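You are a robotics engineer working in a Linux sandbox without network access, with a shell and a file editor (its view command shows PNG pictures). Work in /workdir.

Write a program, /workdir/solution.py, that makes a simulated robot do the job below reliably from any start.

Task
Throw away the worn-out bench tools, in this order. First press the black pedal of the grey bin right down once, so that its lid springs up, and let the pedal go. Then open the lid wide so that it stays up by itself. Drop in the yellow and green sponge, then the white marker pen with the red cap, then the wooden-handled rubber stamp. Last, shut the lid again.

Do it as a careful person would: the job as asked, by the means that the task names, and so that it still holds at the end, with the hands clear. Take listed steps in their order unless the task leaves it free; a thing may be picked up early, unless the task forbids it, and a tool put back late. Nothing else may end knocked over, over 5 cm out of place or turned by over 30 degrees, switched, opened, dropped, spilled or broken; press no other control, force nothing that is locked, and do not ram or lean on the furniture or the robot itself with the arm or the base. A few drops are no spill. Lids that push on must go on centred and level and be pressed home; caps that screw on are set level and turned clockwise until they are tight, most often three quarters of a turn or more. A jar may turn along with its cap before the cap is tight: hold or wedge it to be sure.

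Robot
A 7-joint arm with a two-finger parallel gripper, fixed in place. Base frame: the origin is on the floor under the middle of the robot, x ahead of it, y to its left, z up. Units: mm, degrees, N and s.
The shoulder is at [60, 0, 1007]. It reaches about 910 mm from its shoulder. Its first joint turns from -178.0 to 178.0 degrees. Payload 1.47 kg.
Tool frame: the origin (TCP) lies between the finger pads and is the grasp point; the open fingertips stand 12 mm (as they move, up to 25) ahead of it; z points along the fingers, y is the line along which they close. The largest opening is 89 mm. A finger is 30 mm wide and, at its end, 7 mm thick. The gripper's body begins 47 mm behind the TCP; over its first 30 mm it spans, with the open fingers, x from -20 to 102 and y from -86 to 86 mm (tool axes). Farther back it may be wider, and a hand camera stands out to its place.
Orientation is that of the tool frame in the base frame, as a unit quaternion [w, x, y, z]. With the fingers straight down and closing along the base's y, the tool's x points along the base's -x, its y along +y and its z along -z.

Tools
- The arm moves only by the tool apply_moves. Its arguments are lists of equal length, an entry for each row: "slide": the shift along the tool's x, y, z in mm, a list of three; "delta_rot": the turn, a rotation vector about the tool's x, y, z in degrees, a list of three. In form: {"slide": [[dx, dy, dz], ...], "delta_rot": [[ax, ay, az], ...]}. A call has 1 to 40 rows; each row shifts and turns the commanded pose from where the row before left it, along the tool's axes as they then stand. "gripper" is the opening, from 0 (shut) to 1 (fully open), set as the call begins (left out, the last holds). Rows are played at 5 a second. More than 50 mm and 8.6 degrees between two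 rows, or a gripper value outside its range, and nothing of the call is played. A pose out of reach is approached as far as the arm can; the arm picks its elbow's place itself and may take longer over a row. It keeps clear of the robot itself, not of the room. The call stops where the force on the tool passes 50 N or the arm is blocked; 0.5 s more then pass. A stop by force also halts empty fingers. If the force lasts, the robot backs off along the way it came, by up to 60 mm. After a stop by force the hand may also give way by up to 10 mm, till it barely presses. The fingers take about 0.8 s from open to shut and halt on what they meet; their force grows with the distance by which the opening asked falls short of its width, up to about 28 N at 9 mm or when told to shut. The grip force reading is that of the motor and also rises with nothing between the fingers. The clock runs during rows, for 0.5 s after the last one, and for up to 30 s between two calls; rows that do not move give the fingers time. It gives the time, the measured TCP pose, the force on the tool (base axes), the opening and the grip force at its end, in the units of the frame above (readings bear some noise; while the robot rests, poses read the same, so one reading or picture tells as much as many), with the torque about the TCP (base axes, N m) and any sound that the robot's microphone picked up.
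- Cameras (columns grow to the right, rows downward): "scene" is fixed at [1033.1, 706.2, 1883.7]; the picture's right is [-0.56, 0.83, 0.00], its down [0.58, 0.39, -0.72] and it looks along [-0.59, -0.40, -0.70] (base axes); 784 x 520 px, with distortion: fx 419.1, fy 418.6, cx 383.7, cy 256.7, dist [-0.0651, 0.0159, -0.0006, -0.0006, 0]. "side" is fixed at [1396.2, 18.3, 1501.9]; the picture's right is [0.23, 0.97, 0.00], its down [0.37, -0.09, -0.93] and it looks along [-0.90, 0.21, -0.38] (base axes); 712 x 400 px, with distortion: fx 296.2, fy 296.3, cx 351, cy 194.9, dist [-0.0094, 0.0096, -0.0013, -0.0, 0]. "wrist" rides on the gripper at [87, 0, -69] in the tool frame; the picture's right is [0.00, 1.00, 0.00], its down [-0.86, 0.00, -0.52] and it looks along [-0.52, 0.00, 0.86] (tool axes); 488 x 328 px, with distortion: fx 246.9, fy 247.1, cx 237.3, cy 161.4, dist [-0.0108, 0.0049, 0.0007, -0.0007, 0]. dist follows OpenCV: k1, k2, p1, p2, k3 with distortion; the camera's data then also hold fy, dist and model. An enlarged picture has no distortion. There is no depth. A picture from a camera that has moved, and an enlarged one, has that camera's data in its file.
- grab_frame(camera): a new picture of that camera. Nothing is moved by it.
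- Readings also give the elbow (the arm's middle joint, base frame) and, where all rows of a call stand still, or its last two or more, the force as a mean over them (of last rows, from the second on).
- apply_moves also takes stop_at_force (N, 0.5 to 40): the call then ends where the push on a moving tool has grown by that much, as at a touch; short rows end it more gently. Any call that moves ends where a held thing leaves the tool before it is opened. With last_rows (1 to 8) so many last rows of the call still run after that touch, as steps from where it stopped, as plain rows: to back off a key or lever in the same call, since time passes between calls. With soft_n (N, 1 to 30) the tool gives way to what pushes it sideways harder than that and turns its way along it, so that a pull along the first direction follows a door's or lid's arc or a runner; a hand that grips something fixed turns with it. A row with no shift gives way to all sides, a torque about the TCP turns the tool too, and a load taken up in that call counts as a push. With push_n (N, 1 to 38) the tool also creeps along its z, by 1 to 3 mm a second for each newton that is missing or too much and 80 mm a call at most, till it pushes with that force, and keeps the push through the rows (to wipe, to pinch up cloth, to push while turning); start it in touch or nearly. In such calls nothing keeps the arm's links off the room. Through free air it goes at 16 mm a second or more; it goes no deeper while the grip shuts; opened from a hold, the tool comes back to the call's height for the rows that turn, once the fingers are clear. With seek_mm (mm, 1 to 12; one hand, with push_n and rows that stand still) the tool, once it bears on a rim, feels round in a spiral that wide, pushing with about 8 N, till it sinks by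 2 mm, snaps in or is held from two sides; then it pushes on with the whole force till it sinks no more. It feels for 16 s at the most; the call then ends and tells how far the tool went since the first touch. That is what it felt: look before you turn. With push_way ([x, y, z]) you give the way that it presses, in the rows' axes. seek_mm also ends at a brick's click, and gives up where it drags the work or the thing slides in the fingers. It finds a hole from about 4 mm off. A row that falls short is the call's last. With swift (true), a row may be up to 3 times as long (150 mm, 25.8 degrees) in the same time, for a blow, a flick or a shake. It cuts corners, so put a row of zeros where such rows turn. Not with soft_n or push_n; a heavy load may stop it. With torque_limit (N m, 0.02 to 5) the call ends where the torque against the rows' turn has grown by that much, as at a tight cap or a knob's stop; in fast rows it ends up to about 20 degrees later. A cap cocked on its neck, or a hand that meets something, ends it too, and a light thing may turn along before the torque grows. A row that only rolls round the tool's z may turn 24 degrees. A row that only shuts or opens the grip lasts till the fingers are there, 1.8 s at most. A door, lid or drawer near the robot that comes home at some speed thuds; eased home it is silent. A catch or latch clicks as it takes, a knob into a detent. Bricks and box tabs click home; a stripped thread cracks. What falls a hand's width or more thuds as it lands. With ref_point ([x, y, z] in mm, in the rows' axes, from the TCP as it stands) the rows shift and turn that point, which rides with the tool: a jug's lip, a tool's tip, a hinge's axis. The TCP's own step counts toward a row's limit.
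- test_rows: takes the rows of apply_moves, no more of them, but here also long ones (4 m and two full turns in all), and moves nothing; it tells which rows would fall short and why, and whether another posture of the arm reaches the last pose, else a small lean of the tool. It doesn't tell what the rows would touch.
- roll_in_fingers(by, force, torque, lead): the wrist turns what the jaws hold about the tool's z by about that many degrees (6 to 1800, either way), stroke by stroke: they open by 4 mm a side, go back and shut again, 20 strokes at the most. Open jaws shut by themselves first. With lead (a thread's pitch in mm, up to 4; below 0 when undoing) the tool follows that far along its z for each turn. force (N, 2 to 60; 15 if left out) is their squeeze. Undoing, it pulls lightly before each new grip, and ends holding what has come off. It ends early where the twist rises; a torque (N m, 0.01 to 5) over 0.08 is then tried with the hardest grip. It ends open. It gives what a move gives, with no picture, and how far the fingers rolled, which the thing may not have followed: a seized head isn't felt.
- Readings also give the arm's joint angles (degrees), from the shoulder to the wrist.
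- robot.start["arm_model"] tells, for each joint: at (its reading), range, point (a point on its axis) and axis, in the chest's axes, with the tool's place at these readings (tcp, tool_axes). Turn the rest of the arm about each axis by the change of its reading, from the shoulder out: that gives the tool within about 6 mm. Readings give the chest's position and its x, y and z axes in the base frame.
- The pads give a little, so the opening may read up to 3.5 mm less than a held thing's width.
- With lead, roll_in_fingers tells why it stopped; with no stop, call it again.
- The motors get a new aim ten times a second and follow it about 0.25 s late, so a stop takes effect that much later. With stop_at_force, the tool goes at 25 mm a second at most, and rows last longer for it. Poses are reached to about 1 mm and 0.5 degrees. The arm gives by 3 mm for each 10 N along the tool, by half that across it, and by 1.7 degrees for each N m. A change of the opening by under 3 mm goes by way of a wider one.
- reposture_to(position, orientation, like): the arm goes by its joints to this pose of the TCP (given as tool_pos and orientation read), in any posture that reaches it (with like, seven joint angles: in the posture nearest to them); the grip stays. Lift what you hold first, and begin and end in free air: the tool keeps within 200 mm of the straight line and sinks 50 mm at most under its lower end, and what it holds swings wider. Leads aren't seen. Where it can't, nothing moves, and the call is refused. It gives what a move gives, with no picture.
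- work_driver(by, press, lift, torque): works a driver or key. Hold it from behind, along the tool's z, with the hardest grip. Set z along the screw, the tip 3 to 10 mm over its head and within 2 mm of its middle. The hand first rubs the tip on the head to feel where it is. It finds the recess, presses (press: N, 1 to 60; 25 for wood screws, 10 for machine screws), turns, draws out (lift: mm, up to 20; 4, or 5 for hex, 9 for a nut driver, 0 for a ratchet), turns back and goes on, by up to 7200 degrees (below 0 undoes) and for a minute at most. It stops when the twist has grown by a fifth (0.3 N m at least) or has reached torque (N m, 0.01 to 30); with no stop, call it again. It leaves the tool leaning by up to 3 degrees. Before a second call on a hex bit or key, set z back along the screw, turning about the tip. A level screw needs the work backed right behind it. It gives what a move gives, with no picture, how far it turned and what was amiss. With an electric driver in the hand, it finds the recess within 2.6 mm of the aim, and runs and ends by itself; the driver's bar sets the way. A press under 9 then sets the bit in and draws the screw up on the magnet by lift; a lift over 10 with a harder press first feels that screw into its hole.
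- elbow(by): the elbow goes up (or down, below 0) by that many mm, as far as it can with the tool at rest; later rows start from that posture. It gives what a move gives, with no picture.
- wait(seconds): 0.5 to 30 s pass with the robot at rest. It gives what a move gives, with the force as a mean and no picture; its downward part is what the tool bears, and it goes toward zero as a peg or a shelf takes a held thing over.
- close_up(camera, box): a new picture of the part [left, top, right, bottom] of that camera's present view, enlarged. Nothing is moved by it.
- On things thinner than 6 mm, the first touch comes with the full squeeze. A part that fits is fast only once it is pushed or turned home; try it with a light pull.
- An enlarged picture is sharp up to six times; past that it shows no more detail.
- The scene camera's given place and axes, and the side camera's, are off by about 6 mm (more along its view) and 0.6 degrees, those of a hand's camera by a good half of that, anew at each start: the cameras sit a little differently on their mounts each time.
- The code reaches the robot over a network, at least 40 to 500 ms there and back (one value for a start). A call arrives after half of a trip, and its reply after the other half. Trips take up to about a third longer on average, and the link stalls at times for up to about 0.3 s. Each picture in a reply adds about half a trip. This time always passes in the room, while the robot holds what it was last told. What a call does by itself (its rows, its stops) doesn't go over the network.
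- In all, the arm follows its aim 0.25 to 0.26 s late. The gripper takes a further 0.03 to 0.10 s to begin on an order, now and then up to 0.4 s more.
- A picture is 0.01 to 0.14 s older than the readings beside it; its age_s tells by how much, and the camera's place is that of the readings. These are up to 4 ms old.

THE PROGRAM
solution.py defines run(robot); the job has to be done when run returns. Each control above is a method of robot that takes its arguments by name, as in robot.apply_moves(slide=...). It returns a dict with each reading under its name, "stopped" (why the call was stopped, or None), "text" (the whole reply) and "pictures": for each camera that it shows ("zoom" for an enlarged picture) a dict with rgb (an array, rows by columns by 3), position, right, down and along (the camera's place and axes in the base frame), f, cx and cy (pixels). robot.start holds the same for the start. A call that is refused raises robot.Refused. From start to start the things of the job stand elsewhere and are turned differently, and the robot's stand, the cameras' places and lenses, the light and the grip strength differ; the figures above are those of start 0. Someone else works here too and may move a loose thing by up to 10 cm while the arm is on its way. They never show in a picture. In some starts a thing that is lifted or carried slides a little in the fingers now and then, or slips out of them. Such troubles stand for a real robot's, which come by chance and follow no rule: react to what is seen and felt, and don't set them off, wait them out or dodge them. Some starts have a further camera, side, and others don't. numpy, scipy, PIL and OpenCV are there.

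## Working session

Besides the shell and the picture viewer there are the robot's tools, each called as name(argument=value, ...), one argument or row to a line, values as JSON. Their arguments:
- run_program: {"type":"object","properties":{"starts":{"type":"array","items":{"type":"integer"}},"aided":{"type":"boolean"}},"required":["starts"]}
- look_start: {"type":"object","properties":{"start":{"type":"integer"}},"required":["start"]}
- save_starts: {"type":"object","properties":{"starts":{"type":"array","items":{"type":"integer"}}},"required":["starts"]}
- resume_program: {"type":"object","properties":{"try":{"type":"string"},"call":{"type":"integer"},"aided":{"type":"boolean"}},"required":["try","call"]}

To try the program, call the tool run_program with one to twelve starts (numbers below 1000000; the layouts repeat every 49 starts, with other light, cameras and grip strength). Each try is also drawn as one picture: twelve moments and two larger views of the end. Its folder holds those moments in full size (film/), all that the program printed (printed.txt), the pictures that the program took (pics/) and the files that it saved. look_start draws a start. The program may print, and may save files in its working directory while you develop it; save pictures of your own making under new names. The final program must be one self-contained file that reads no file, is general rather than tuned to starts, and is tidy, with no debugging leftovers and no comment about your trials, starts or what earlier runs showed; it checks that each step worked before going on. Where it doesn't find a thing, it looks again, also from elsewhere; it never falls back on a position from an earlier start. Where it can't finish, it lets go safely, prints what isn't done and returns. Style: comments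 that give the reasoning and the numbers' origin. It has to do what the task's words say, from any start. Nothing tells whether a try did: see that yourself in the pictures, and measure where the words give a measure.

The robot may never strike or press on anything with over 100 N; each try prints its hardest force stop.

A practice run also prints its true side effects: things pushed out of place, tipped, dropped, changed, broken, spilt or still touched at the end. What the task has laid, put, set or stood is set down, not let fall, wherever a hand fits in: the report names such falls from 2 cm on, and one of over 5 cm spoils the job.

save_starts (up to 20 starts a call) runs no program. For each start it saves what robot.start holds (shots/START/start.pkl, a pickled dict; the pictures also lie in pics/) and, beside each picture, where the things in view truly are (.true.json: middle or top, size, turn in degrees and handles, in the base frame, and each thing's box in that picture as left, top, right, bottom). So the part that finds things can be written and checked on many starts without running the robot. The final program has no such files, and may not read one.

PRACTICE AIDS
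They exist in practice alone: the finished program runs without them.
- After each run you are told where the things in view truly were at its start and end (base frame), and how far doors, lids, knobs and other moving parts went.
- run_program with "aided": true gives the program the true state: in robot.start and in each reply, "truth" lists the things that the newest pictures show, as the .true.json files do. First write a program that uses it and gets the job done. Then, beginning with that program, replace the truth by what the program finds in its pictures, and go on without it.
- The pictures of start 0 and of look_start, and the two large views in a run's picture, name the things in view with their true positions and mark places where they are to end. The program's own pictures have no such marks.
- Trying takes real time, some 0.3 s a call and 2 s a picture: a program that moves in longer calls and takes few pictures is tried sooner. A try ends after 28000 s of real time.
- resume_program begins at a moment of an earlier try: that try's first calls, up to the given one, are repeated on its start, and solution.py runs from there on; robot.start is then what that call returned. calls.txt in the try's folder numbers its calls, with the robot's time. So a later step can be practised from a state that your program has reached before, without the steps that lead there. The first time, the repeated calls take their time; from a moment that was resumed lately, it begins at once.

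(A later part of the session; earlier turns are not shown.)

run_program(
  starts=[1,2,5,13,26,16],
  aided=true,
)

```text
start 1: the program ran to its end; ended at 238 s after 137 calls; force stops 0; side effects: none; picture: runs/006_start1/film.png
truly, at the start (base frame, mm): pedal middle [584.0, 384.0, 799.0], turned to -0.0 degrees (shut 0.0, open 6.0); pedal bin lid middle [454.0, 456.0, 1123.0], turned to -0.0 degrees (shut 0.0, open 94.0); sponge middle [635.0, 70.0, 776.0]; marker pen middle [360.0, 100.0, 769.0], turned -90.0 degrees; rubber stamp middle [543.0, 85.0, 799.0], turned 72.0 degrees
truly, at the end (base frame, mm): pedal middle [584.0, 384.0, 799.0], turned to -0.0 degrees (shut 0.0, open 6.0); pedal bin lid middle [454.0, 456.0, 1123.0], turned to -0.0 degrees (shut 0.0, open 94.0); sponge middle [421.0, 397.0, 800.0]; marker pen middle [455.0, 447.0, 792.0], turned -64.0 degrees; rubber stamp middle [492.0, 526.0, 800.0], turned -100.0 degrees; pedal bin middle [453.0, 457.0, 932.0], turned 61.0 degrees; adhesive strip middle [791.0, 308.0, 762.0], its own corners [[764.0, 324.0, 762.0], [762.0, 294.0, 762.0], [818.0, 292.0, 762.0], [820.0, 322.0, 762.0]], 100% lying open; insert tray middle [803.0, 336.0, 767.0], turned -97.0 degrees; warranty card middle [807.0, 342.0, 763.0], its own corners [[833.0, 383.0, 763.0], [770.0, 374.0, 763.0], [780.0, 302.0, 763.0], [843.0, 311.0, 763.0]], 100% lying open; front filled anti-static bag middle [766.0, 481.0, 764.0]; short battery middle [849.0, 96.0, 821.0], turned -126.0 degrees; phone battery middle [840.0, 80.0, 825.0], turned -134.0 degrees; phone battery middle [812.0, 61.0, 821.0], turned 142.0 degrees; insert tray middle [927.0, 343.0, 807.0], turned -94.0 degrees; adhesive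 strip middle [919.0, 395.0, 803.0], its own corners [[890.0, 409.0, 803.0], [892.0, 379.0, 803.0], [947.0, 382.0, 803.0], [945.0, 412.0, 803.0]], 100% lying open; phone battery middle [810.0, 57.0, 807.0], turned 150.0 degrees
truly, parts that move: pedal turns from 0 (shut) to 6 (open) degrees: -0 at the start, -0 to 6.5 on the way, -0 at the end; pedal bin lid turns from 0 (shut) to 94 (open) degrees: -0 at the start, -0 to 94 on the way, -0 at the end
PRESS [ 0.5  0.9 -1.8] [-3.1  0.   8.3]

start 2: the program ran to its end; ended at 196 s after 146 calls; force stops 0; side effects: none; picture: runs/006_start2/film.png
truly, at the start (base frame, mm): pedal middle [561.0, 57.0, 799.0], turned to -0.0 degrees (shut 0.0, open 6.0); pedal bin lid middle [633.0, 187.0, 1123.0], turned to -0.0 degrees (shut 0.0, open 94.0); sponge middle [828.0, -206.0, 776.0]; marker pen middle [510.0, -200.0, 769.0], turned -90.0 degrees; rubber stamp middle [667.0, -425.0, 799.0], turned 19.0 degrees
truly, at the end (base frame, mm): pedal middle [561.0, 57.0, 799.0], turned to -0.0 degrees (shut 0.0, open 6.0); pedal bin lid middle [634.0, 187.0, 1123.0], turned to -0.0 degrees (shut 0.0, open 94.0); sponge middle [618.0, 221.0, 806.0]; marker pen middle [653.0, 273.0, 794.0], turned -13.0 degrees; rubber stamp middle [663.0, 116.0, 806.0], turned -50.0 degrees; pedal bin middle [634.0, 188.0, 932.0], turned -29.0 degrees
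truly, parts that move: pedal turns from 0 (shut) to 6 (open) degrees: -0 at the start, -0 to 6.5 on the way, -0 at the end; pedal bin lid turns from 0 (shut) to 94 (open) degrees: -0 at the start, -0 to 94 on the way, -0 at the end
PRESS [ 0.7  0.3 -2.2] [-1.6  1.5  8.6]
REFUSED reposture_to it found no way there; nothing moved {'position': [628.9437745557937, 177.890743096667, 1213.058357311942], 'orientation': [0.013623339880653935, 0.9056666833882635, 0.4033990229847327, 0.12981329464258276], 'like': [17.27596933423294, 20.21409346451867, 0.00392494310216307, 53.95957336197728, 0.18857913544024996, 90.83095942024744, -30.70591280883903]}
REFUSED reposture_to it found no way there; nothing moved {'position': [628.9437745557937, 177.890743096667, 1213.058357311942], 'orientation': [0.013623339880653935, 0.9056666833882635, 0.4033990229847327, 0.12981329464258276], 'like': [17.27596933423294, 20.21409346451867, 0.00392494310216307, 53.95957336197728, 0.18857913544024996, 90.83095942024744, -30.70591280883903]}
REFUSED reposture_to it found no way there; nothing moved {'position': [628.9437745557938, 177.89074309666702, 1213.0583573119422], 'orientation': [-0.020439017129967877, 0.9792141894184867, 0.15524974842501343, 0.12891599370996104], 'like': [17.27601229710629, 20.21409347246498, 0.003858760208061085, 53.9595733308405, 0.18860617715765216, 90.83095948191448, -0.7059249941322037]}
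REFUSED reposture_to it found no way there; nothing moved {'position': [628.9437745557938, 177.89074309666702, 1213.0583573119422], 'orientation': [-0.020439017129967877, 0.9792141894184867, 0.15524974842501343, 0.12891599370996104], 'like': [17.27601229710629, 20.21409347246498, 0.003858760208061085, 53.9595733308405, 0.18860617715765216, 90.83095948191448, -0.7059249941322037]}
REFUSED reposture_to it found no way there; nothing moved {'position': [628.9437745557937, 177.8907430966669, 1213.0583573119427], 'orientation': [0.013623339880654065, 0.9056666833882635, 0.40339902298473246, 0.12981329464258298], 'like': [-8.61871503382227, 24.260088581813704, 42.6593010108771, 53.421147650087335, -19.078091263336404, 92.64362490323134, -22.211511486893784]}

start 5: the program ran to its end; ended at 220 s after 135 calls; force stops 0; side effects: none; picture: runs/006_start5/film.png
truly, at the start (base frame, mm): pedal middle [452.0, 387.0, 799.0], turned to -0.0 degrees (shut 0.0, open 6.0); pedal bin lid middle [476.0, 534.0, 1123.0], turned to -0.0 degrees (shut 0.0, open 94.0); sponge middle [382.0, 108.0, 776.0]; marker pen middle [260.0, 350.0, 769.0], turned -90.0 degrees; rubber stamp middle [577.0, 306.0, 799.0], turned -103.0 degrees
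truly, at the end (base frame, mm): pedal middle [452.0, 387.0, 799.0], turned to -0.0 degrees (shut 0.0, open 6.0); pedal bin lid middle [476.0, 534.0, 1123.0], turned to -0.0 degrees (shut 0.0, open 94.0); sponge middle [479.0, 539.0, 800.0]; marker pen middle [452.0, 598.0, 811.0], turned 177.0 degrees; rubber stamp middle [459.0, 470.0, 806.0], turned 130.0 degrees; pedal bin middle [476.0, 535.0, 932.0], turned -9.0 degrees; warranty card middle [510.0, 220.0, 760.0], its own corners [[471.0, 249.0, 760.0], [477.0, 185.0, 760.0], [549.0, 191.0, 760.0], [543.0, 255.0, 760.0]], 100% lying open; adhesive strip middle [505.0, 150.0, 760.0], its own corners [[479.0, 168.0, 760.0], [476.0, 138.0, 760.0], [531.0, 132.0, 760.0], [534.0, 162.0, 760.0]], 100% lying open; phone battery middle [712.0, 311.0, 821.0], turned 142.0 degrees; phone battery middle [714.0, 310.0, 816.0], turned 145.0 degrees; phone battery middle [713.0, 309.0, 812.0], turned 146.0 degrees; phone battery middle [710.0, 307.0, 807.0], turned 150.0 degrees; adhesive strip middle [510.0, 105.0, 760.0], its own corners [[481.0, 118.0, 760.0], [483.0, 88.0, 760.0], [539.0, 92.0, 760.0], [537.0, 122.0, 760.0]], 100% lying open; phone battery middle [740.0, 330.0, 825.0], turned -134.0 degrees; phone battery middle [714.0, 306.0, 798.0], turned 152.0 degrees; phone battery middle [710.0, 303.0, 794.0], turned 159.0 degrees
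truly, parts that move: pedal turns from 0 (shut) to 6 (open) degrees: -0 at the start, -0 to 6.5 on the way, -0 at the end; pedal bin lid turns from 0 (shut) to 94 (open) degrees: -0 at the start, -0 to 94 on the way, -0 at the end
PRESS [ 0.3  0.7 -1.1] [-1.9 -0.4  9.1]

start 13: the program ran to its end; ended at 222 s after 141 calls; force stops 0; side effects: none; picture: runs/006_start13/film.png
truly, at the start (base frame, mm): pedal middle [795.0, 15.0, 799.0], turned to -0.0 degrees (shut 0.0, open 6.0); pedal bin lid middle [720.0, 143.0, 1123.0], turned to -0.0 degrees (shut 0.0, open 94.0); sponge middle [269.0, -173.0, 776.0]; marker pen middle [361.0, -78.0, 769.0], turned -135.0 degrees; rubber stamp middle [471.0, -253.0, 799.0], turned 35.0 degrees
truly, at the end (base frame, mm): pedal middle [795.0, 15.0, 799.0], turned to -0.0 degrees (shut 0.0, open 6.0); pedal bin lid middle [720.0, 143.0, 1123.0], turned to -0.0 degrees (shut 0.0, open 94.0); sponge middle [672.0, 129.0, 817.0]; marker pen middle [789.0, 112.0, 793.0], turned -127.0 degrees; rubber stamp middle [754.0, 141.0, 800.0], turned 148.0 degrees; pedal bin middle [720.0, 144.0, 932.0], turned 30.0 degrees; front filled anti-static bag middle [917.0, -96.0, 764.0]; insert tray middle [841.0, -225.0, 767.0], turned -142.0 degrees; filled anti-static bag middle [1028.0, -70.0, 764.0]; battery carton middle [1170.0, 71.0, 954.0], turned -135.0 degrees; empty anti-static bag middle [1049.0, -156.0, 778.0]; battery carton middle [1163.0, 52.0, 913.0], turned -135.0 degrees; battery carton middle [1177.0, 60.0, 934.0], turned -133.0 degrees; top left empty anti-static bag middle [1086.0, -62.0, 789.0]; empty anti-static bag middle [1075.0, -80.0, 777.0]
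truly, parts that move: pedal turns from 0 (shut) to 6 (open) degrees: -0 at the start, -0 to 6.5 on the way, -0 at the end; pedal bin lid turns from 0 (shut) to 94 (open) degrees: -0 at the start, -0 to 94 on the way, -0 at the end
PRESS [ 1.  -0.1  0.8] [-1.6  1.8  6.7]

start 26: the program ran to its end; ended at 201 s after 137 calls; force stops 0; side effects: none; picture: runs/006_start26/film.png
truly, at the start (base frame, mm): pedal middle [272.0, 195.0, 799.0], turned to -0.0 degrees (shut 0.0, open 6.0); pedal bin lid middle [270.0, 344.0, 1123.0], turned to -0.0 degrees (shut 0.0, open 94.0); sponge middle [595.0, -49.0, 776.0]; marker pen middle [431.0, 78.0, 769.0], turned -45.0 degrees; rubber stamp middle [813.0, 245.0, 799.0], turned 88.0 degrees
truly, at the end (base frame, mm): pedal middle [272.0, 195.0, 799.0], turned to -0.0 degrees (shut 0.0, open 6.0); pedal bin lid middle [270.0, 344.0, 1123.0], turned to -0.0 degrees (shut 0.0, open 94.0); sponge middle [264.0, 330.0, 800.0]; marker pen middle [290.0, 342.0, 825.0], turned -1.0 degrees; rubber stamp middle [289.0, 416.0, 800.0], turned -176.0 degrees; pedal bin middle [270.0, 345.0, 932.0], turned 1.0 degrees
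truly, parts that move: pedal turns from 0 (shut) to 6 (open) degrees: -0 at the start, -0 to 6.5 on the way, -0 at the end; pedal bin lid turns from 0 (shut) to 94 (open) degrees: -0 at the start, -0 to 94 on the way, -0 at the end
PRESS [-0.1  1.1 -2.3] [-4.9  2.1 16.8]

start 16: the program ran to its end; ended at 224 s after 138 calls; force stops 0; side effects: none; picture: runs/006_start16/film.png
truly, at the start (base frame, mm): pedal middle [433.0, 59.0, 799.0], turned to -0.0 degrees (shut 0.0, open 6.0); pedal bin lid middle [566.0, -8.0, 1123.0], turned to -0.0 degrees (shut 0.0, open 94.0); sponge middle [227.0, -373.0, 776.0]; marker pen middle [290.0, -219.0, 769.0], turned -135.0 degrees; rubber stamp middle [570.0, -334.0, 799.0], turned 99.0 degrees; pedal bin middle [567.0, -8.0, 932.0], turned -117.0 degrees
truly, at the end (base frame, mm): pedal middle [433.0, 59.0, 799.0], turned to -0.0 degrees (shut 0.0, open 6.0); pedal bin lid middle [566.0, -8.0, 1123.0], turned to -0.0 degrees (shut 0.0, open 94.0); sponge middle [545.0, -3.0, 800.0]; marker pen middle [593.0, -51.0, 793.0], turned -152.0 degrees; rubber stamp middle [564.0, -8.0, 855.0], turned 129.0 degrees; pedal bin middle [567.0, -8.0, 932.0], turned -117.0 degrees
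truly, parts that move: pedal turns from 0 (shut) to 6 (open) degrees: -0 at the start, -0 to 6.5 on the way, -0 at the end; pedal bin lid turns from 0 (shut) to 94 (open) degrees: -0 at the start, -0 to 94 on the way, -0 at the end
PRESS [ 0.9 -0.  -2.5] [-4.6 -2.9 12.4]
```

```bash
cd /workdir && ls && ls parts dev runs | head -100 && wc -l parts/* dev/*.py
```

```text
dev
parts
pics
runs
shots
solution.py
start0
dev:
aided_full.py
aided_job.py
base0.py
c0.png
c1.png
c2.png
c3.png
m.png
m1.png
m2.png
m3.png
mock.py
mock_a.txt
mock_b.txt
mont.py
mp.py
null.py
portrait.py
rect.py
summ.py
tmp.py

parts:
10_head.py
20_arm.py
30_plan.py
40_ways.py
50_things.py

runs:
003_start0
004_start0
005_start0
006_start1
006_start13
006_start16
006_start2
006_start26
006_start5
  134 parts/10_head.py
   92 parts/20_arm.py
  187 parts/30_plan.py
  150 parts/40_ways.py
   49 parts/50_things.py
  700 dev/aided_full.py
   88 dev/aided_job.py
   61 dev/base0.py
   44 dev/mock.py
   14 dev/mont.py
   11 dev/mp.py
   11 dev/null.py
   16 dev/portrait.py
   27 dev/rect.py
   12 dev/summ.py
  247 dev/tmp.py
 1843 total
```

```bash
cd /workdir && cat parts/10_head.py parts/20_arm.py
```

```text
"""Throws a sponge, a marker pen and a rubber stamp into a pedal bin.

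Steps: press the pedal once and let it go (the lid sinks again), lift the lid by
its tab till it stands, drop the three things in, and ease the lid shut.

All places come from the pictures: shapes of known size are fitted to them. Each
movement is picked from many ways of holding the hand, by following each way with
a model of the arm and weighing its reach and its room. Units: mm, degrees, N.
"""
import itertools

import cv2
import numpy as np
from scipy import ndimage
from scipy.spatial.transform import Rotation

X, Y, UP = np.eye(3)

# Sizes of the bench and the bin, measured in rectified pictures. Heights are over
# the bench; "out" is the distance from the bin's axis toward the pedal.
BENCH = 760.0
BIN_RADIUS, BIN_HEIGHT = 125.0, 345.0
HINGE_BACK, HINGE_HEIGHT = 127.0, 349.0
TAB_OUT, TAB_HALF_WIDTH = 146.0, 35.0
TAB_UNDER, TAB_TOP = 3.5, 8.5           # over the lid's flat underside
PEDAL_OUT, PEDAL_HALF_WIDTH, PEDAL_TOP = 172.0, 45.0, 44.0
PEDAL_TRAVEL = 29.0                     # 6.5 degrees on a lever of 250 mm
LID_BY_PEDAL, LID_STOP = 68.0, 94.0

OPEN = 89.0                             # the largest opening of the fingers
FORK = 62.0                             # an opening in which the lid lies loosely


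class Trouble(Exception):
    """A step can't be done as things stand."""


# ---------------------------------------------------------------- geometry

def unit(v):
    return v / np.linalg.norm(v, axis=-1, keepdims=True)


def level(v):
    """The direction of v on the bench."""
    return unit(v * [1.0, 1.0, 0.0])


def sin(degrees):
    return np.sin(np.radians(degrees))


def cos(degrees):
    return np.cos(np.radians(degrees))


def bearing(v):
    return np.degrees(np.arctan2(v[..., 1], v[..., 0]))


def turn(axis, degrees):
    """Rotation matrices about one unit axis, for one angle or an array of them."""
    k = np.cross(np.eye(3), axis)
    a = np.asarray(degrees, float)[..., None, None]
    return np.eye(3) + sin(a) * k + (1 - cos(a)) * (k @ k)


def tool_axes(z, y):
    """The tool's axes, as columns: fingers along z, closing as nearly along y as they can."""
    x = unit(np.cross(y, z))
    return np.column_stack([x, np.cross(z, x), z])


def leaning(toward, tilt):
    """Straight down, tilted by that many degrees toward a level direction."""
    return toward * sin(tilt) - UP * cos(tilt)


def solid_distance(*beyond):
    """Signed distance to a solid, from the distances beyond its mutually square faces."""
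    beyond = np.broadcast_arrays(*beyond)
    outside = np.sqrt(sum(np.maximum(d, 0) ** 2 for d in beyond))
    return outside + np.minimum(np.maximum.reduce(beyond), 0)


def climb(score, start, steps, rounds):
    """Pattern search for the highest score; the steps are halved in each round."""
    best = np.array(start, float)
    top = score(best)
    for halved in range(rounds):
        moves = [sign * step / 2 ** halved for step in np.diag(steps) if step.any() for sign in (1, -1)]
        for _ in range(8):
            before = top
            for move in moves:
                value = score(best + move)
                if value > top:
                    best, top = best + move, value
            if top == before:
                break
    return best, top


class Bin:
    """Where the bin stands. Its own axes point to the pedal, along the hinge, and up."""

    def __init__(self, x, y, yaw):
        self.place = np.array([x, y, yaw])
        self.foot = np.array([x, y, BENCH])
        self.mouth = self.foot + BIN_HEIGHT * UP
        self.axes = turn(UP, yaw)
        self.front = self.axes[:, 0]

    def lid_frame(self, angle):
        """The middle of the lid's underside and the lid's axes, at one angle or many."""
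        axes = self.axes @ turn(-Y, angle)
        hinge = self.foot - HINGE_BACK * self.front + HINGE_HEIGHT * UP
        return hinge + axes @ [HINGE_BACK, 0, BIN_HEIGHT - HINGE_HEIGHT], axes

    def distance(self, points, angle):
        """Distance of points [..., n, 3] from the bin, with its lid at angle [...]."""
        x, y, z = np.moveaxis((points - self.foot) @ self.axes, -1, 0)
        wall = solid_distance(abs(np.hypot(x, y) - BIN_RADIUS + 4) - 4, z - BIN_HEIGHT)
        pedal = solid_distance(abs(x - BIN_RADIUS) - (PEDAL_OUT - BIN_RADIUS),
                               abs(y) - PEDAL_HALF_WIDTH, z - PEDAL_TOP)
        middle, axes = self.lid_frame(angle)
        x, y, z = np.moveaxis((points - middle[..., None, :]) @ axes, -1, 0)
        inward = BIN_RADIUS - np.hypot(x, y)
        # The dome is 10 mm high at the rim, 25 mm high 20 mm farther in, and 41 mm at the top.
        dome = np.maximum.reduce([-inward, 0.8 * (z - 10) - 0.6 * inward, z - 20 - 0.24 * inward, z - 41])
        tab = solid_distance(abs(x - BIN_RADIUS) - (TAB_OUT - BIN_RADIUS), abs(y) - TAB_HALF_WIDTH,
                             np.maximum(z - TAB_TOP, TAB_UNDER - z))
        return np.minimum.reduce([wall, pedal, solid_distance(dome, -z), tab])


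# ---------------------------------------------------------------- the arm's model

def tip_ahead(opening):
    """How far the fingertips stand ahead of the TCP. They ride on links of 55 mm, which
    gives the stated 12 mm when open and 25 mm at the most."""
    return np.sqrt(55.0 ** 2 - (opening / 2 - 9) ** 2) - 30


def hand_balls(opening):
    """Balls (x, y, z, radius, in tool axes) that fill the hand's outline in side views."""
    half, tip, spread = opening / 2, tip_ahead(opening), opening / OPEN
    balls = [(0, 0, -68, 22), (95, 0, -84, 21), (60, 0, -108, 15),          # palm, camera, its stalk
             (-38, 0, -93, 20), (-38, 0, -112, 20), (0, -45, -170, 13),     # box, plug
             (0, 0, -175, 40), (0, 0, -215, 40), (0, 0, -255, 40)]          # last link
    for s in (1, -1):
        balls += [(0, 30 * s, -68, 22), (0, 23 * s, -100, 30), (0, 15 * s, -135, 37),
                  (14, 43 * s, -55, 8), (-14, 43 * s, -55, 8),              # body and its corners
                  (0, (half + 27) * s, tip - 60, 13),                       # finger links
                  (0, (43 + 34 * spread) * s, -45 - 25 * spread, 12)]
    return np.array(balls, float)


def finger_balls(opening):
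    half, tip = opening / 2, tip_ahead(opening)
    return np.array([(x, (half + radius) * s, tip - back, radius) for s in (1, -1) for x in (-9, 9)
                     for back, radius in ((5, 5), (22, 7), (42, 10))], float)


class ArmModel:
    """Kinematics for many postures at once, from the model that the robot gives."""

    # Balls round the upper arm, the elbow, the forearm and the wrist: the joint that each
    # follows, its place from the shoulder with all joints at zero, and its radius.
    BALLS = np.array([(3, 0, 0, 190, 55), (3, 52, 22, 293, 58), (4, 52, -55, 293, 55), (4, -25, -50, 390, 58),
                      (4, -25, 0, 400, 52), (4, -25, 0, 455, 47), (5, -25, 0, 510, 47), (5, -25, -45, 570, 43),
                      (5, -25, -55, 635, 44), (6, -25, 15, 635, 52), (6, -65, 0, 650, 48)], float)

    def __init__(self, start):
        model, chest = start["arm_model"], np.array(start["chest position"])
        self.low, self.high = np.array(model["range"]).T
        self.points, self.axes = model["point"] + chest, unit(np.array(model["axis"]))
        self.tcp, self.tool = model["tcp"] + chest, np.array(model["tool_axes"]).T
        # Restate the model for all joints at zero, so that readings can be used as they are.
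        self.tcp, self.tool, self.points, self.axes, _ = self.forward(-np.array(model["at"]))
        self.shoulder = self.points[0]

    def forward(self, q):
        """TCP, tool axes, joint points, joint axes and link transforms for postures [..., 7]."""
        rot, shift = np.eye(3), np.zeros(q.shape[:-1] + (3,))
        points, axes, links = [], [], []
        for i, (point, axis) in enumerate(zip(self.points, self.axes)):
            points.append(rot @ point + shift)
            rot = rot @ turn(axis, q[..., i])
            shift = points[-1] - rot @ point
            axes.append(rot @ axis)
            links.append((rot, shift))
        return rot @ self.tcp + shift, rot @ self.tool, np.stack(points, -2), np.stack(axes, -2), links

    def solve(self, q, tcp, tool, rounds):
        """Moves postures [n, 7] to poses by the least joint motion, as the robot's own control
        does, and tells which of them got there."""
        for _ in range(rounds):
            at, held, points, axes, _ = self.forward(q)
            twist = Rotation.from_matrix(tool @ held.transpose(0, 2, 1)).as_rotvec()
            error = np.hstack([(tcp - at) / 300, twist])        # 300 mm weigh as much as a radian
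            moves = np.concatenate([np.cross(axes, at[:, None] - points) / 300, axes], -1)
            gram = moves.transpose(0, 2, 1) @ moves + 1e-3 * np.eye(6)
            step = np.degrees(moves @ np.linalg.solve(gram, error[..., None]))[..., 0]
            q = q + step / np.maximum(1, abs(step).max(-1, keepdims=True) / 25)
        return q, np.linalg.norm(error, axis=-1) < 0.004

    def posture(self, tcp, tool, swing):
        """Elbow-up postures for poses [n], the upper arm turned aside by about swing [n]."""
        q = np.zeros((len(tcp), 7))
        q[:, 0] = bearing(tcp - 250 * tool[:, :, 2] - self.shoulder) - swing
        q[:, 1], q[:, 2], q[:, 3] = 5, swing, 95
        # The last three joints turn about z, y and z of the forearm.
        wrist = self.forward(q)[4][3][0].transpose(0, 2, 1) @ tool @ self.tool.T
        q[:, 4] = bearing(wrist[:, :, 2])
        q[:, 5] = np.degrees(np.arccos(np.clip(wrist[:, 2, 2], -1, 1)))
        q[:, 6] = bearing(wrist[:, 2] * [-1, 1, 1])
        q, reached = self.solve(q, tcp, tool, 16)
        return (q + 180) % 360 - 180, reached

    def balls(self, q, on_tool):
        """The TCP, and the middles and radii of the arm's balls and then of those on the tool."""
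        tcp, tool, _, _, links = self.forward(q)
        arm = [links[int(b[0]) - 1][0] @ (self.shoulder + b[1:4]) + links[int(b[0]) - 1][1] for b in self.BALLS]
        hand = tcp[..., None, :] + on_tool[:, :3] @ np.swapaxes(tool, -1, -2)
        return tcp, np.concatenate([np.stack(arm, -2), hand], -2), np.r_[self.BALLS[:, 4], on_tool[:, 3]]
```

```bash
cd /workdir && cat parts/30_plan.py parts/40_ways.py
```

```text
# ---------------------------------------------------------------- planning and moving

class Arm:
    """Picks movements that keep clear of what is known to be there, and plays them."""

    MAST, MAST_HEAD = np.array([-95.0, 170.0]), np.array([-78.0, 188.0, 1532.0])    # on the robot's stand

    def __init__(self, robot, clutter):
        self.robot, self.clutter = robot, clutter
        self.model = ArmModel(robot.start)
        self.random = np.random.default_rng(0)
        self.bin, self.lid = None, 0.0
        self.load = 0.0                     # radius of a ball round what the fingers hold
        self.avoid = np.zeros((0, 4))       # balls round things that are to stay where they are
        self.note(robot.start)
        self.aim = self.pose

    def note(self, reply):
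        w, x, y, z = reply["orientation"]
        self.pose = np.array(reply["tool_pos"]), Rotation.from_quat([x, y, z, w]).as_matrix()
        self.joints, self.width = np.array(reply["joint angles"]), reply["grip_width"]
        self.force = np.array(reply["contact_force"])
        return not reply["stopped"]

    def settle(self):
        """Rows count from the commanded pose; at rest in free air that is the measured one."""
        self.note(self.robot.wait(seconds=0.5))
        self.aim = self.pose

    def outward(self, point):
        return level(point - self.model.shoulder)

    def strain(self, q, lid, opening, fingers, wish):
        """For postures [..., 7]: how awkward and cramped each is, the least room round it, and its TCP.

        wish is the room that the hand would like; the fingers count unless they are to touch the bin.
        """
        hand = hand_balls(opening)
        on_tool = np.vstack([hand] + [finger_balls(opening)] * fingers + [[0, 0, 0, self.load]] * bool(self.load))
        tcp, at, radii = self.model.balls(q, on_tool)
        arm = len(self.model.BALLS)
        body = arm + len(hand)
        gap = self.bin.distance(at, lid)
        gap[..., :body] = np.minimum(gap[..., :body], at[..., :body, 2] - BENCH)
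        for ball in self.avoid:
            gap = np.minimum(gap, np.linalg.norm(at - ball[:3], axis=-1) - ball[3])
        gap = np.minimum(gap, np.linalg.norm(at[..., :2] - self.MAST, axis=-1) - 25)
        gap = np.minimum(gap, np.linalg.norm(at - self.MAST_HEAD, axis=-1) - 110)
        # From the wrist on, the arm can also meet its own foot and shoulder.
        own = at[..., arm - 4:, :] - self.model.shoulder
        own = np.minimum(solid_distance(np.linalg.norm(own[..., :2], axis=-1) - 65, own[..., 2]),
                         np.linalg.norm(own - 30 * UP, axis=-1) - 125)
        gap[..., arm - 4:] = np.minimum(gap[..., arm - 4:], own)
        gap -= radii
        # The elbow can be foretold to about 10 mm only, so the arm counts as that much thicker.
        arm_room, hand_room = gap[..., :arm].min(-1) - 10, gap[..., arm:].min(-1)
        to_end = np.minimum(q - self.model.low, self.model.high - q).min(-1)
        bent = q[..., 3] - 23               # the arm is straight with its fourth joint at 23 degrees
        sunk = (self.clutter.top(at) - at[..., 2] + radii).max(-1)

        def lack(have, want):
            return np.maximum(1 - have / want, 0) ** 2

        cost = (4 * lack(arm_room, 50) + 4 * lack(hand_room, wish) + 3 * lack(to_end, 25) + 4 * lack(bent, 35)
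                + np.clip(sunk + 15, 0, 75) / 25)
        fits = (to_end > 4) & (bent > 8)
        return cost, np.where(fits, np.minimum(arm_room, hand_room), -100), tcp

    def rank(self, ways, lid, opening, fingers):
        """The ways (dislike, TCPs, tool axes) that the arm can follow, best first, with the postures to begin in."""
        dislike, tcps, tools = (np.array(column) for column in zip(*ways))
        # The wrist lies 247 mm behind the TCP and 76 mm aside, and at most 649 mm from the shoulder.
        wrists = np.linalg.norm(tcps - 247 * tools[..., 2] - self.model.shoulder, axis=-1)
        near = np.flatnonzero(wrists.max(-1) < 649 + 76)
        if not len(near):
            return []
        swings = (0, -40, 40)
        index = np.tile(near, len(swings))
        q, good = self.model.posture(tcps[index, 0], tools[index, 0], np.repeat(swings, len(near)))
        paths = q[:, None]
        for k in range(1, tcps.shape[1]):
            if good.any():
                index, paths = index[good], paths[good]
                q, good = self.model.solve(paths[:, -1], tcps[index, k], tools[index, k], 5)
                good &= ((q > self.model.low) & (q < self.model.high)).all(-1)
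                paths = np.concatenate([paths, q[:, None]], 1)
        index, paths = index[good], paths[good]
        cost, room, _ = self.strain(paths, lid, opening, fingers, 25)
        cost = (dislike[index] + cost.mean(-1) + cost.max(-1) + abs(paths[:, 0] - self.joints).sum(-1) / 400
                + (np.diff(paths, axis=1) ** 2).sum((1, 2)) / 8000 + abs(paths[:, 0, 2]) / 150)
        return [(index[i], paths[i, 0]) for i in np.argsort(cost) if room[i].min() > 3]

    def route(self, goal):
        """Postures by which the joints get to the goal with room to spare, or None.

        Two postures on the way are drawn at random, ever closer round the best so far.
        """
        corners = np.linspace(self.joints, goal, 4)
        shares = np.linspace(0, 1, 14)[:, None]

        def weigh(routes):
            q = (routes[:, :-1, None] + shares * np.diff(routes, axis=1)[:, :, None]).reshape(len(routes), -1, 7)
            cost, room, tcp = self.strain(q, self.lid, self.width, True, 55)
            height = tcp[..., 2] - BENCH
            short = np.maximum(np.minimum(room[:, [0, -1]].min(-1) - 3, 25) - room.min(-1),
                               np.minimum(height[:, [0, -1]].min(-1) - 15, 120) - height.min(-1))
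            # A short way of the tool also keeps what it carries over the bench.
            length = np.linalg.norm(np.diff(tcp, axis=1), axis=-1).sum(-1) / (200 if self.load else 600)
            effort = np.linalg.norm(np.diff(routes, axis=1), axis=-1).sum(-1) / 150
            extra = cost.max(-1) - cost[:, [0, -1]].max(-1)
            return 2 * cost.mean(-1) + extra + length + effort + np.maximum(short, 0), short <= 0, extra

        _, clear, extra = weigh(corners[None])
        if clear[0] and extra[0] < 0.1:
            return corners[[0, -1]]
        for spread in (35, 25, 25, 15, 15, 8, 8, 4):
            routes = np.repeat(corners[None], 70, 0)
            routes[1:, 1:3] += self.random.normal(0, 0.7 * spread, (69, 1, 7))
            routes[1:, 1:3] += self.random.normal(0, 0.4 * spread, (69, 2, 7))
            cost, clear, _ = weigh(routes)
            corners = routes[cost.argmin()]
        return corners if clear[cost.argmin()] else None

    def swing_to(self, start, goal):
        """Goes by the joints, in stretches on which the tool keeps near the straight line."""
        tcp, tool = self.model.forward(np.linspace(start, goal, 9))[:2]
        bow = np.linalg.norm(tcp - np.linspace(tcp[0], tcp[-1], 9), axis=-1).max()
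        if bow > 70 or tcp[:, 2].min() < min(tcp[0, 2], tcp[-1, 2]) - 20 or abs(goal - start).max() > 150:
            return self.swing_to(start, (start + goal) / 2) and self.swing_to((start + goal) / 2, goal)
        x, y, z, w = Rotation.from_matrix(tool[-1]).as_quat().tolist()
        try:
            return self.note(self.robot.reposture_to(position=tcp[-1].tolist(), orientation=[w, x, y, z],
                                                     like=goal.tolist()))
        except self.robot.Refused:
            return False

    def rows(self, tcps, tools, step, twist):
        (at, held), slides, turns = self.aim, [], []
        for tcp, tool in zip(tcps, tools):
            whole = Rotation.from_matrix(held.T @ tool).as_rotvec(degrees=True)
            count = int(max(np.linalg.norm(tcp - at) / step, np.linalg.norm(whole) / twist)) + 1
            for i in range(count):
                now = held @ Rotation.from_rotvec(whole * i / count, degrees=True).as_matrix()
                slides.append(((tcp - at) / count @ now).tolist())
                turns.append((whole / count).tolist())
            at, held = tcp, tool
        return slides, turns

    def follow(self, tcps, tools, speed, **options):
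        """Takes the tool straight from pose to pose; False if the robot stopped on the way."""
        slides, turns = self.rows(tcps, tools, speed / 5, 6)
        for i in range(0, len(slides), 40):
            if not self.note(self.robot.apply_moves(slide=slides[i:i + 40], delta_rot=turns[i:i + 40], **options)):
                self.settle()
                return False
        self.aim = tcps[-1], tools[-1]
        return True

    def grip(self, opening, rows=2):
        still = [[0, 0, 0]] * rows
        self.note(self.robot.apply_moves(slide=still, delta_rot=still, gripper=opening / OPEN))

    def holds(self):
        # The thinnest thing, the marker, reads 17 mm; empty fingers read 0.
        return self.width > 5

    def approach(self, ways, lid=None, opening=OPEN, fingers=True):
        """Goes to the beginning of the best way and returns that way's TCPs and tool axes."""
        lid = self.lid if lid is None else lid
        if not self.load and abs(self.width - opening) > 4:
            self.grip(opening)
        for index, posture in self.rank(ways, lid, opening, fingers)[:8]:
            _, tcps, tools = ways[index]
            route = self.route(posture)
            if route is None:
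                continue
            arrived = all(self.swing_to(a, b) for a, b in zip(route, route[1:]))
            self.settle()
            if self.load and not self.holds():
                raise Trouble("it slipped out of the fingers")
            if arrived:
                slides, turns = self.rows(tcps, tools, 200, 45)
                if "fall short" not in self.robot.test_rows(slide=slides, delta_rot=turns)["text"]:
                    return np.array(tcps), np.array(tools)
        raise Trouble("the arm finds no clear way there")


# ---------------------------------------------------------------- ways of doing each movement
# A way is (dislike, TCPs, tool axes): the poses of one movement, and how much it is worse than the ideal.

CAMERA_AT = np.array([87.0, 0.0, -69.0])    # the wrist camera, in tool axes


def ways_to_look(target, side, distances, slopes, spreads):
    """Shows the target to the wrist camera, best from the given side and at the first distance and slope."""
    ways = []
    for distance, slope, spread in itertools.product(distances, slopes, spreads):
        toward = -turn(UP, spread) @ side
        sight = leaning(toward, 90 - slope)
        for roll in range(0, 360, 45):
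            # The line of sight leaves the tool's z by 24 degrees, which keeps it above the fingers.
            tool = tool_axes(sight, np.cross(UP, toward)) @ turn(UP, roll) @ turn(Y, 24)
            dislike = abs(spread) / 25 + abs(distance - distances[0]) / 100 + abs(slope - slopes[0]) / 25
            ways.append((dislike, [target - distance * sight - tool @ CAMERA_AT], [tool]))
    return ways


def ways_to_press(pedal_bin):
    """Shut fingers, leaning away from the bin: from afar, over the pedal, on it, and right down."""
    ways = []
    spot = pedal_bin.foot + (PEDAL_OUT - 19) * pedal_bin.front + PEDAL_TOP * UP
    tip = np.array([(x, y, tip_ahead(0)) for x in (-14, 14) for y in (-7, 7)])
    for tilt, aside, roll in itertools.product((18, 28, 40), range(-75, 76, 25), range(0, 360, 30)):
        toward = -turn(UP, aside) @ pedal_bin.front
        tool = tool_axes(leaning(toward, tilt), np.cross(UP, toward)) @ turn(UP, roll)
        corners = tip @ tool.T
        # The lowest corner bears on the pedal and the foremost nears the wall; they share the pedal's depth.
        lowest = corners[corners[:, 2] < corners[:, 2].min() + 2]
        outer, inner = (lowest @ pedal_bin.front).min(), (corners @ pedal_bin.front).min()
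        on = spot - corners.mean(0) * [1, 1, 0] - corners[:, 2].min() * UP
        on += (corners.mean(0) @ pedal_bin.front - (outer + inner) / 2 - 4) * pedal_bin.front
        over = on + 20 * UP
        ways.append((tilt / 40 + (outer - inner) / 30,
                     [over - 90 * tool[:, 2] + 25 * pedal_bin.front, over, on, on - PEDAL_TRAVEL * UP], [tool] * 4))
    return ways


def fork_poses(pedal_bin, angles, spots, headings, slants, flip):
    """Poses of the half open hand with the lid's edge between its fingers.

    All is in the lid's axes. spots: the lower fingertip. headings: where the fingers point within
    the lid's plane, 0 being toward the hinge. slants: how steeply they point at its underside.
    """
    middle, axes = pedal_bin.lid_frame(angles)
    along = turn(UP, -headings) @ -X
    z = along * cos(slants)[:, None] + UP * sin(slants)[:, None]
    y = UP * cos(slants)[:, None] - along * sin(slants)[:, None]
    tcps = spots + FORK / 2 * y - tip_ahead(FORK) * z
    return middle + (axes @ tcps[..., None])[..., 0], axes @ np.stack([flip * np.cross(y, z), flip * y, z], -1)


def under_tab(headings):
    """The fingertip's spot under the tab, with the 30 mm wide finger 7 mm off the bin's rim."""
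    headings = np.asarray(headings, float)
    return np.stack([BIN_RADIUS + 7 + 15 * abs(sin(headings)), 8 * sin(headings), TAB_UNDER + 0 * headings], -1)


def off_tab(heading):
    """Two spots by which the lower finger leaves the tab of the shut lid: below it, then away."""
    below = under_tab(heading) - 16 * UP
    return np.array([below, below + 70 * unit(X + turn(UP, -heading) @ X)])


# The lid's angle at each pose. It is taken to just short of its stop, as a push on the stop tips the bin.
OPENING = np.r_[0, 0, np.linspace(0, LID_STOP - 1, 11), LID_STOP - 1, LID_STOP - 1]


def ways_to_open(pedal_bin):
    """The lower finger gets under the tab, takes it up along its arc, and leaves it."""
    ways = []
    share = np.clip((OPENING - 8) / (OPENING[-1] - 8), 0, 1)
    for heading, veer, low, high, flip in itertools.product(range(-100, 101, 25), (-25, 0, 25), (0, -18, -35),
                                                            (30, 55, 80), (1, -1)):
        if abs(heading + veer) <= 100:
            headings = heading + veer * share
            spots = under_tab(headings)
            spots[:2] = off_tab(heading)[::-1]
            # The upper finger is behind the lid, so the hand draws back along its own fingers.
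            back = turn(UP, -headings[-1]) @ X * cos(high) - UP * sin(high)
            spots[-2:] += [-12 * UP, -12 * UP + 75 * back]
            ways.append((abs(heading) / 100 - low / 50,
                         *fork_poses(pedal_bin, OPENING, spots, headings, low + (high - low) * share, flip)))
    return ways


def shutting(angle):
    return np.r_[angle, angle, np.linspace(angle - 14, 0, 10), 0, 0]


def ways_to_shut(pedal_bin, angle):
    """The fingers straddle the standing lid's edge. One pulls it over; the other bears it down, ending at the tab."""
    ways = []
    angles = shutting(angle)
    share = np.clip((angles - 8) / (angle - 8), 0, 1)
    pulling = np.clip((angles - 10) / 50, 0, 1)[:, None]      # under 60 degrees the lid surely sinks by its weight
    for heading, low, around, last, high, flip in itertools.product(
            range(-90, 91, 30), (0, -25), (0, -50, 50, -80, 80), range(-120, 121, 30), (15, 42), (1, -1)):
        if abs(last - heading) > 60 or abs(last - around) > (45 if around else 90):
            continue
        headings, slants = heading + (last - heading) * share, low + (high - low) * share
        # The edge is taken at the tab, or, where that is out of reach, farther round the rim.
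        out = turn(UP, -around) @ X
        edge, thickness = ((BIN_RADIUS - 20) * out, 25) if around else (under_tab(last) - 7 * X, 5)
        spots = pulling * edge + (1 - pulling) * under_tab(headings)
        # Slanted, the lower finger has to go farther in for the upper one to be behind the lid.
        spots += turn(UP, -headings) @ -X * FORK * np.maximum(sin(slants), 0)[:, None]
        spots[:2] -= (FORK * cos(high) - thickness) / 2 * UP
        spots[0] += 75 * unit(out + turn(UP, -last) @ X)
        spots[-2:] = off_tab(heading)
        ways.append((abs(heading) / 100 - low / 50 + high / 50 + abs(around) / 100,
                     *fork_poses(pedal_bin, angles, spots, headings, slants, flip)))
    return ways


def ways_to_grasp(thing, place, outward, backs):
    """Down along the fingers from each of the distances in backs, closing across the thing where it is narrow."""
    middle, axes = thing.pose(place)
    point = middle + axes @ thing.grasp
    across = turn(UP, place[2] + np.arange(0, 360, 15)) @ X
    widths = np.ptp(thing.handle @ axes.T @ across.T, axis=0)
    leans = [(0, 0)] + list(itertools.product((12, 24, 36, 48), range(0, 360, 30)))
    ways = []
    for (y, excess), (tilt, aside) in itertools.product(zip(across, widths - widths.min()), leans):
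        tool = tool_axes(leaning(turn(UP, aside) @ outward, tilt), y)
        uneven = np.degrees(np.arcsin(abs(tool[2, 1])))
        if excess > 22 or uneven > thing.uneven:
            continue
        # The fingertips stay 4 mm over what the thing lies on, all the while they shut.
        drop = max(15 * abs(tool[2, 0]) + (w / 2 + 7) * abs(tool[2, 1]) - tip_ahead(w) * tool[2, 2]
                   for w in (OPEN, 60, 20))
        tcp = point - 6 * tool[:, 2]
        tcp = tcp + max(BENCH + place[3] + 4 + drop - tcp[2], 0) / tool[2, 2] * tool[:, 2]
        ways.append((tilt / 30 + uneven / thing.uneven + excess / 15,
                     [tcp - back * tool[:, 2] for back in backs], [tool] * len(backs)))
    return ways


def ways_to_drop(pedal_bin, outward, load):
    """From over the bin's mouth down into it, so that what is let go can't get out."""
    ways = []
    for tilt, depth, roll in itertools.product((0, 15, 30, 45), (70, 40, 15), range(0, 360, 30)):
        tool = tool_axes(leaning(outward, tilt), np.cross(UP, outward)) @ turn(UP, roll)
        middle = pedal_bin.mouth + 10 * pedal_bin.front
        ways.append((tilt / 40 - depth / 60, [middle + (load + 35) * UP, middle, middle - depth * UP], [tool] * 3))
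    return ways
```

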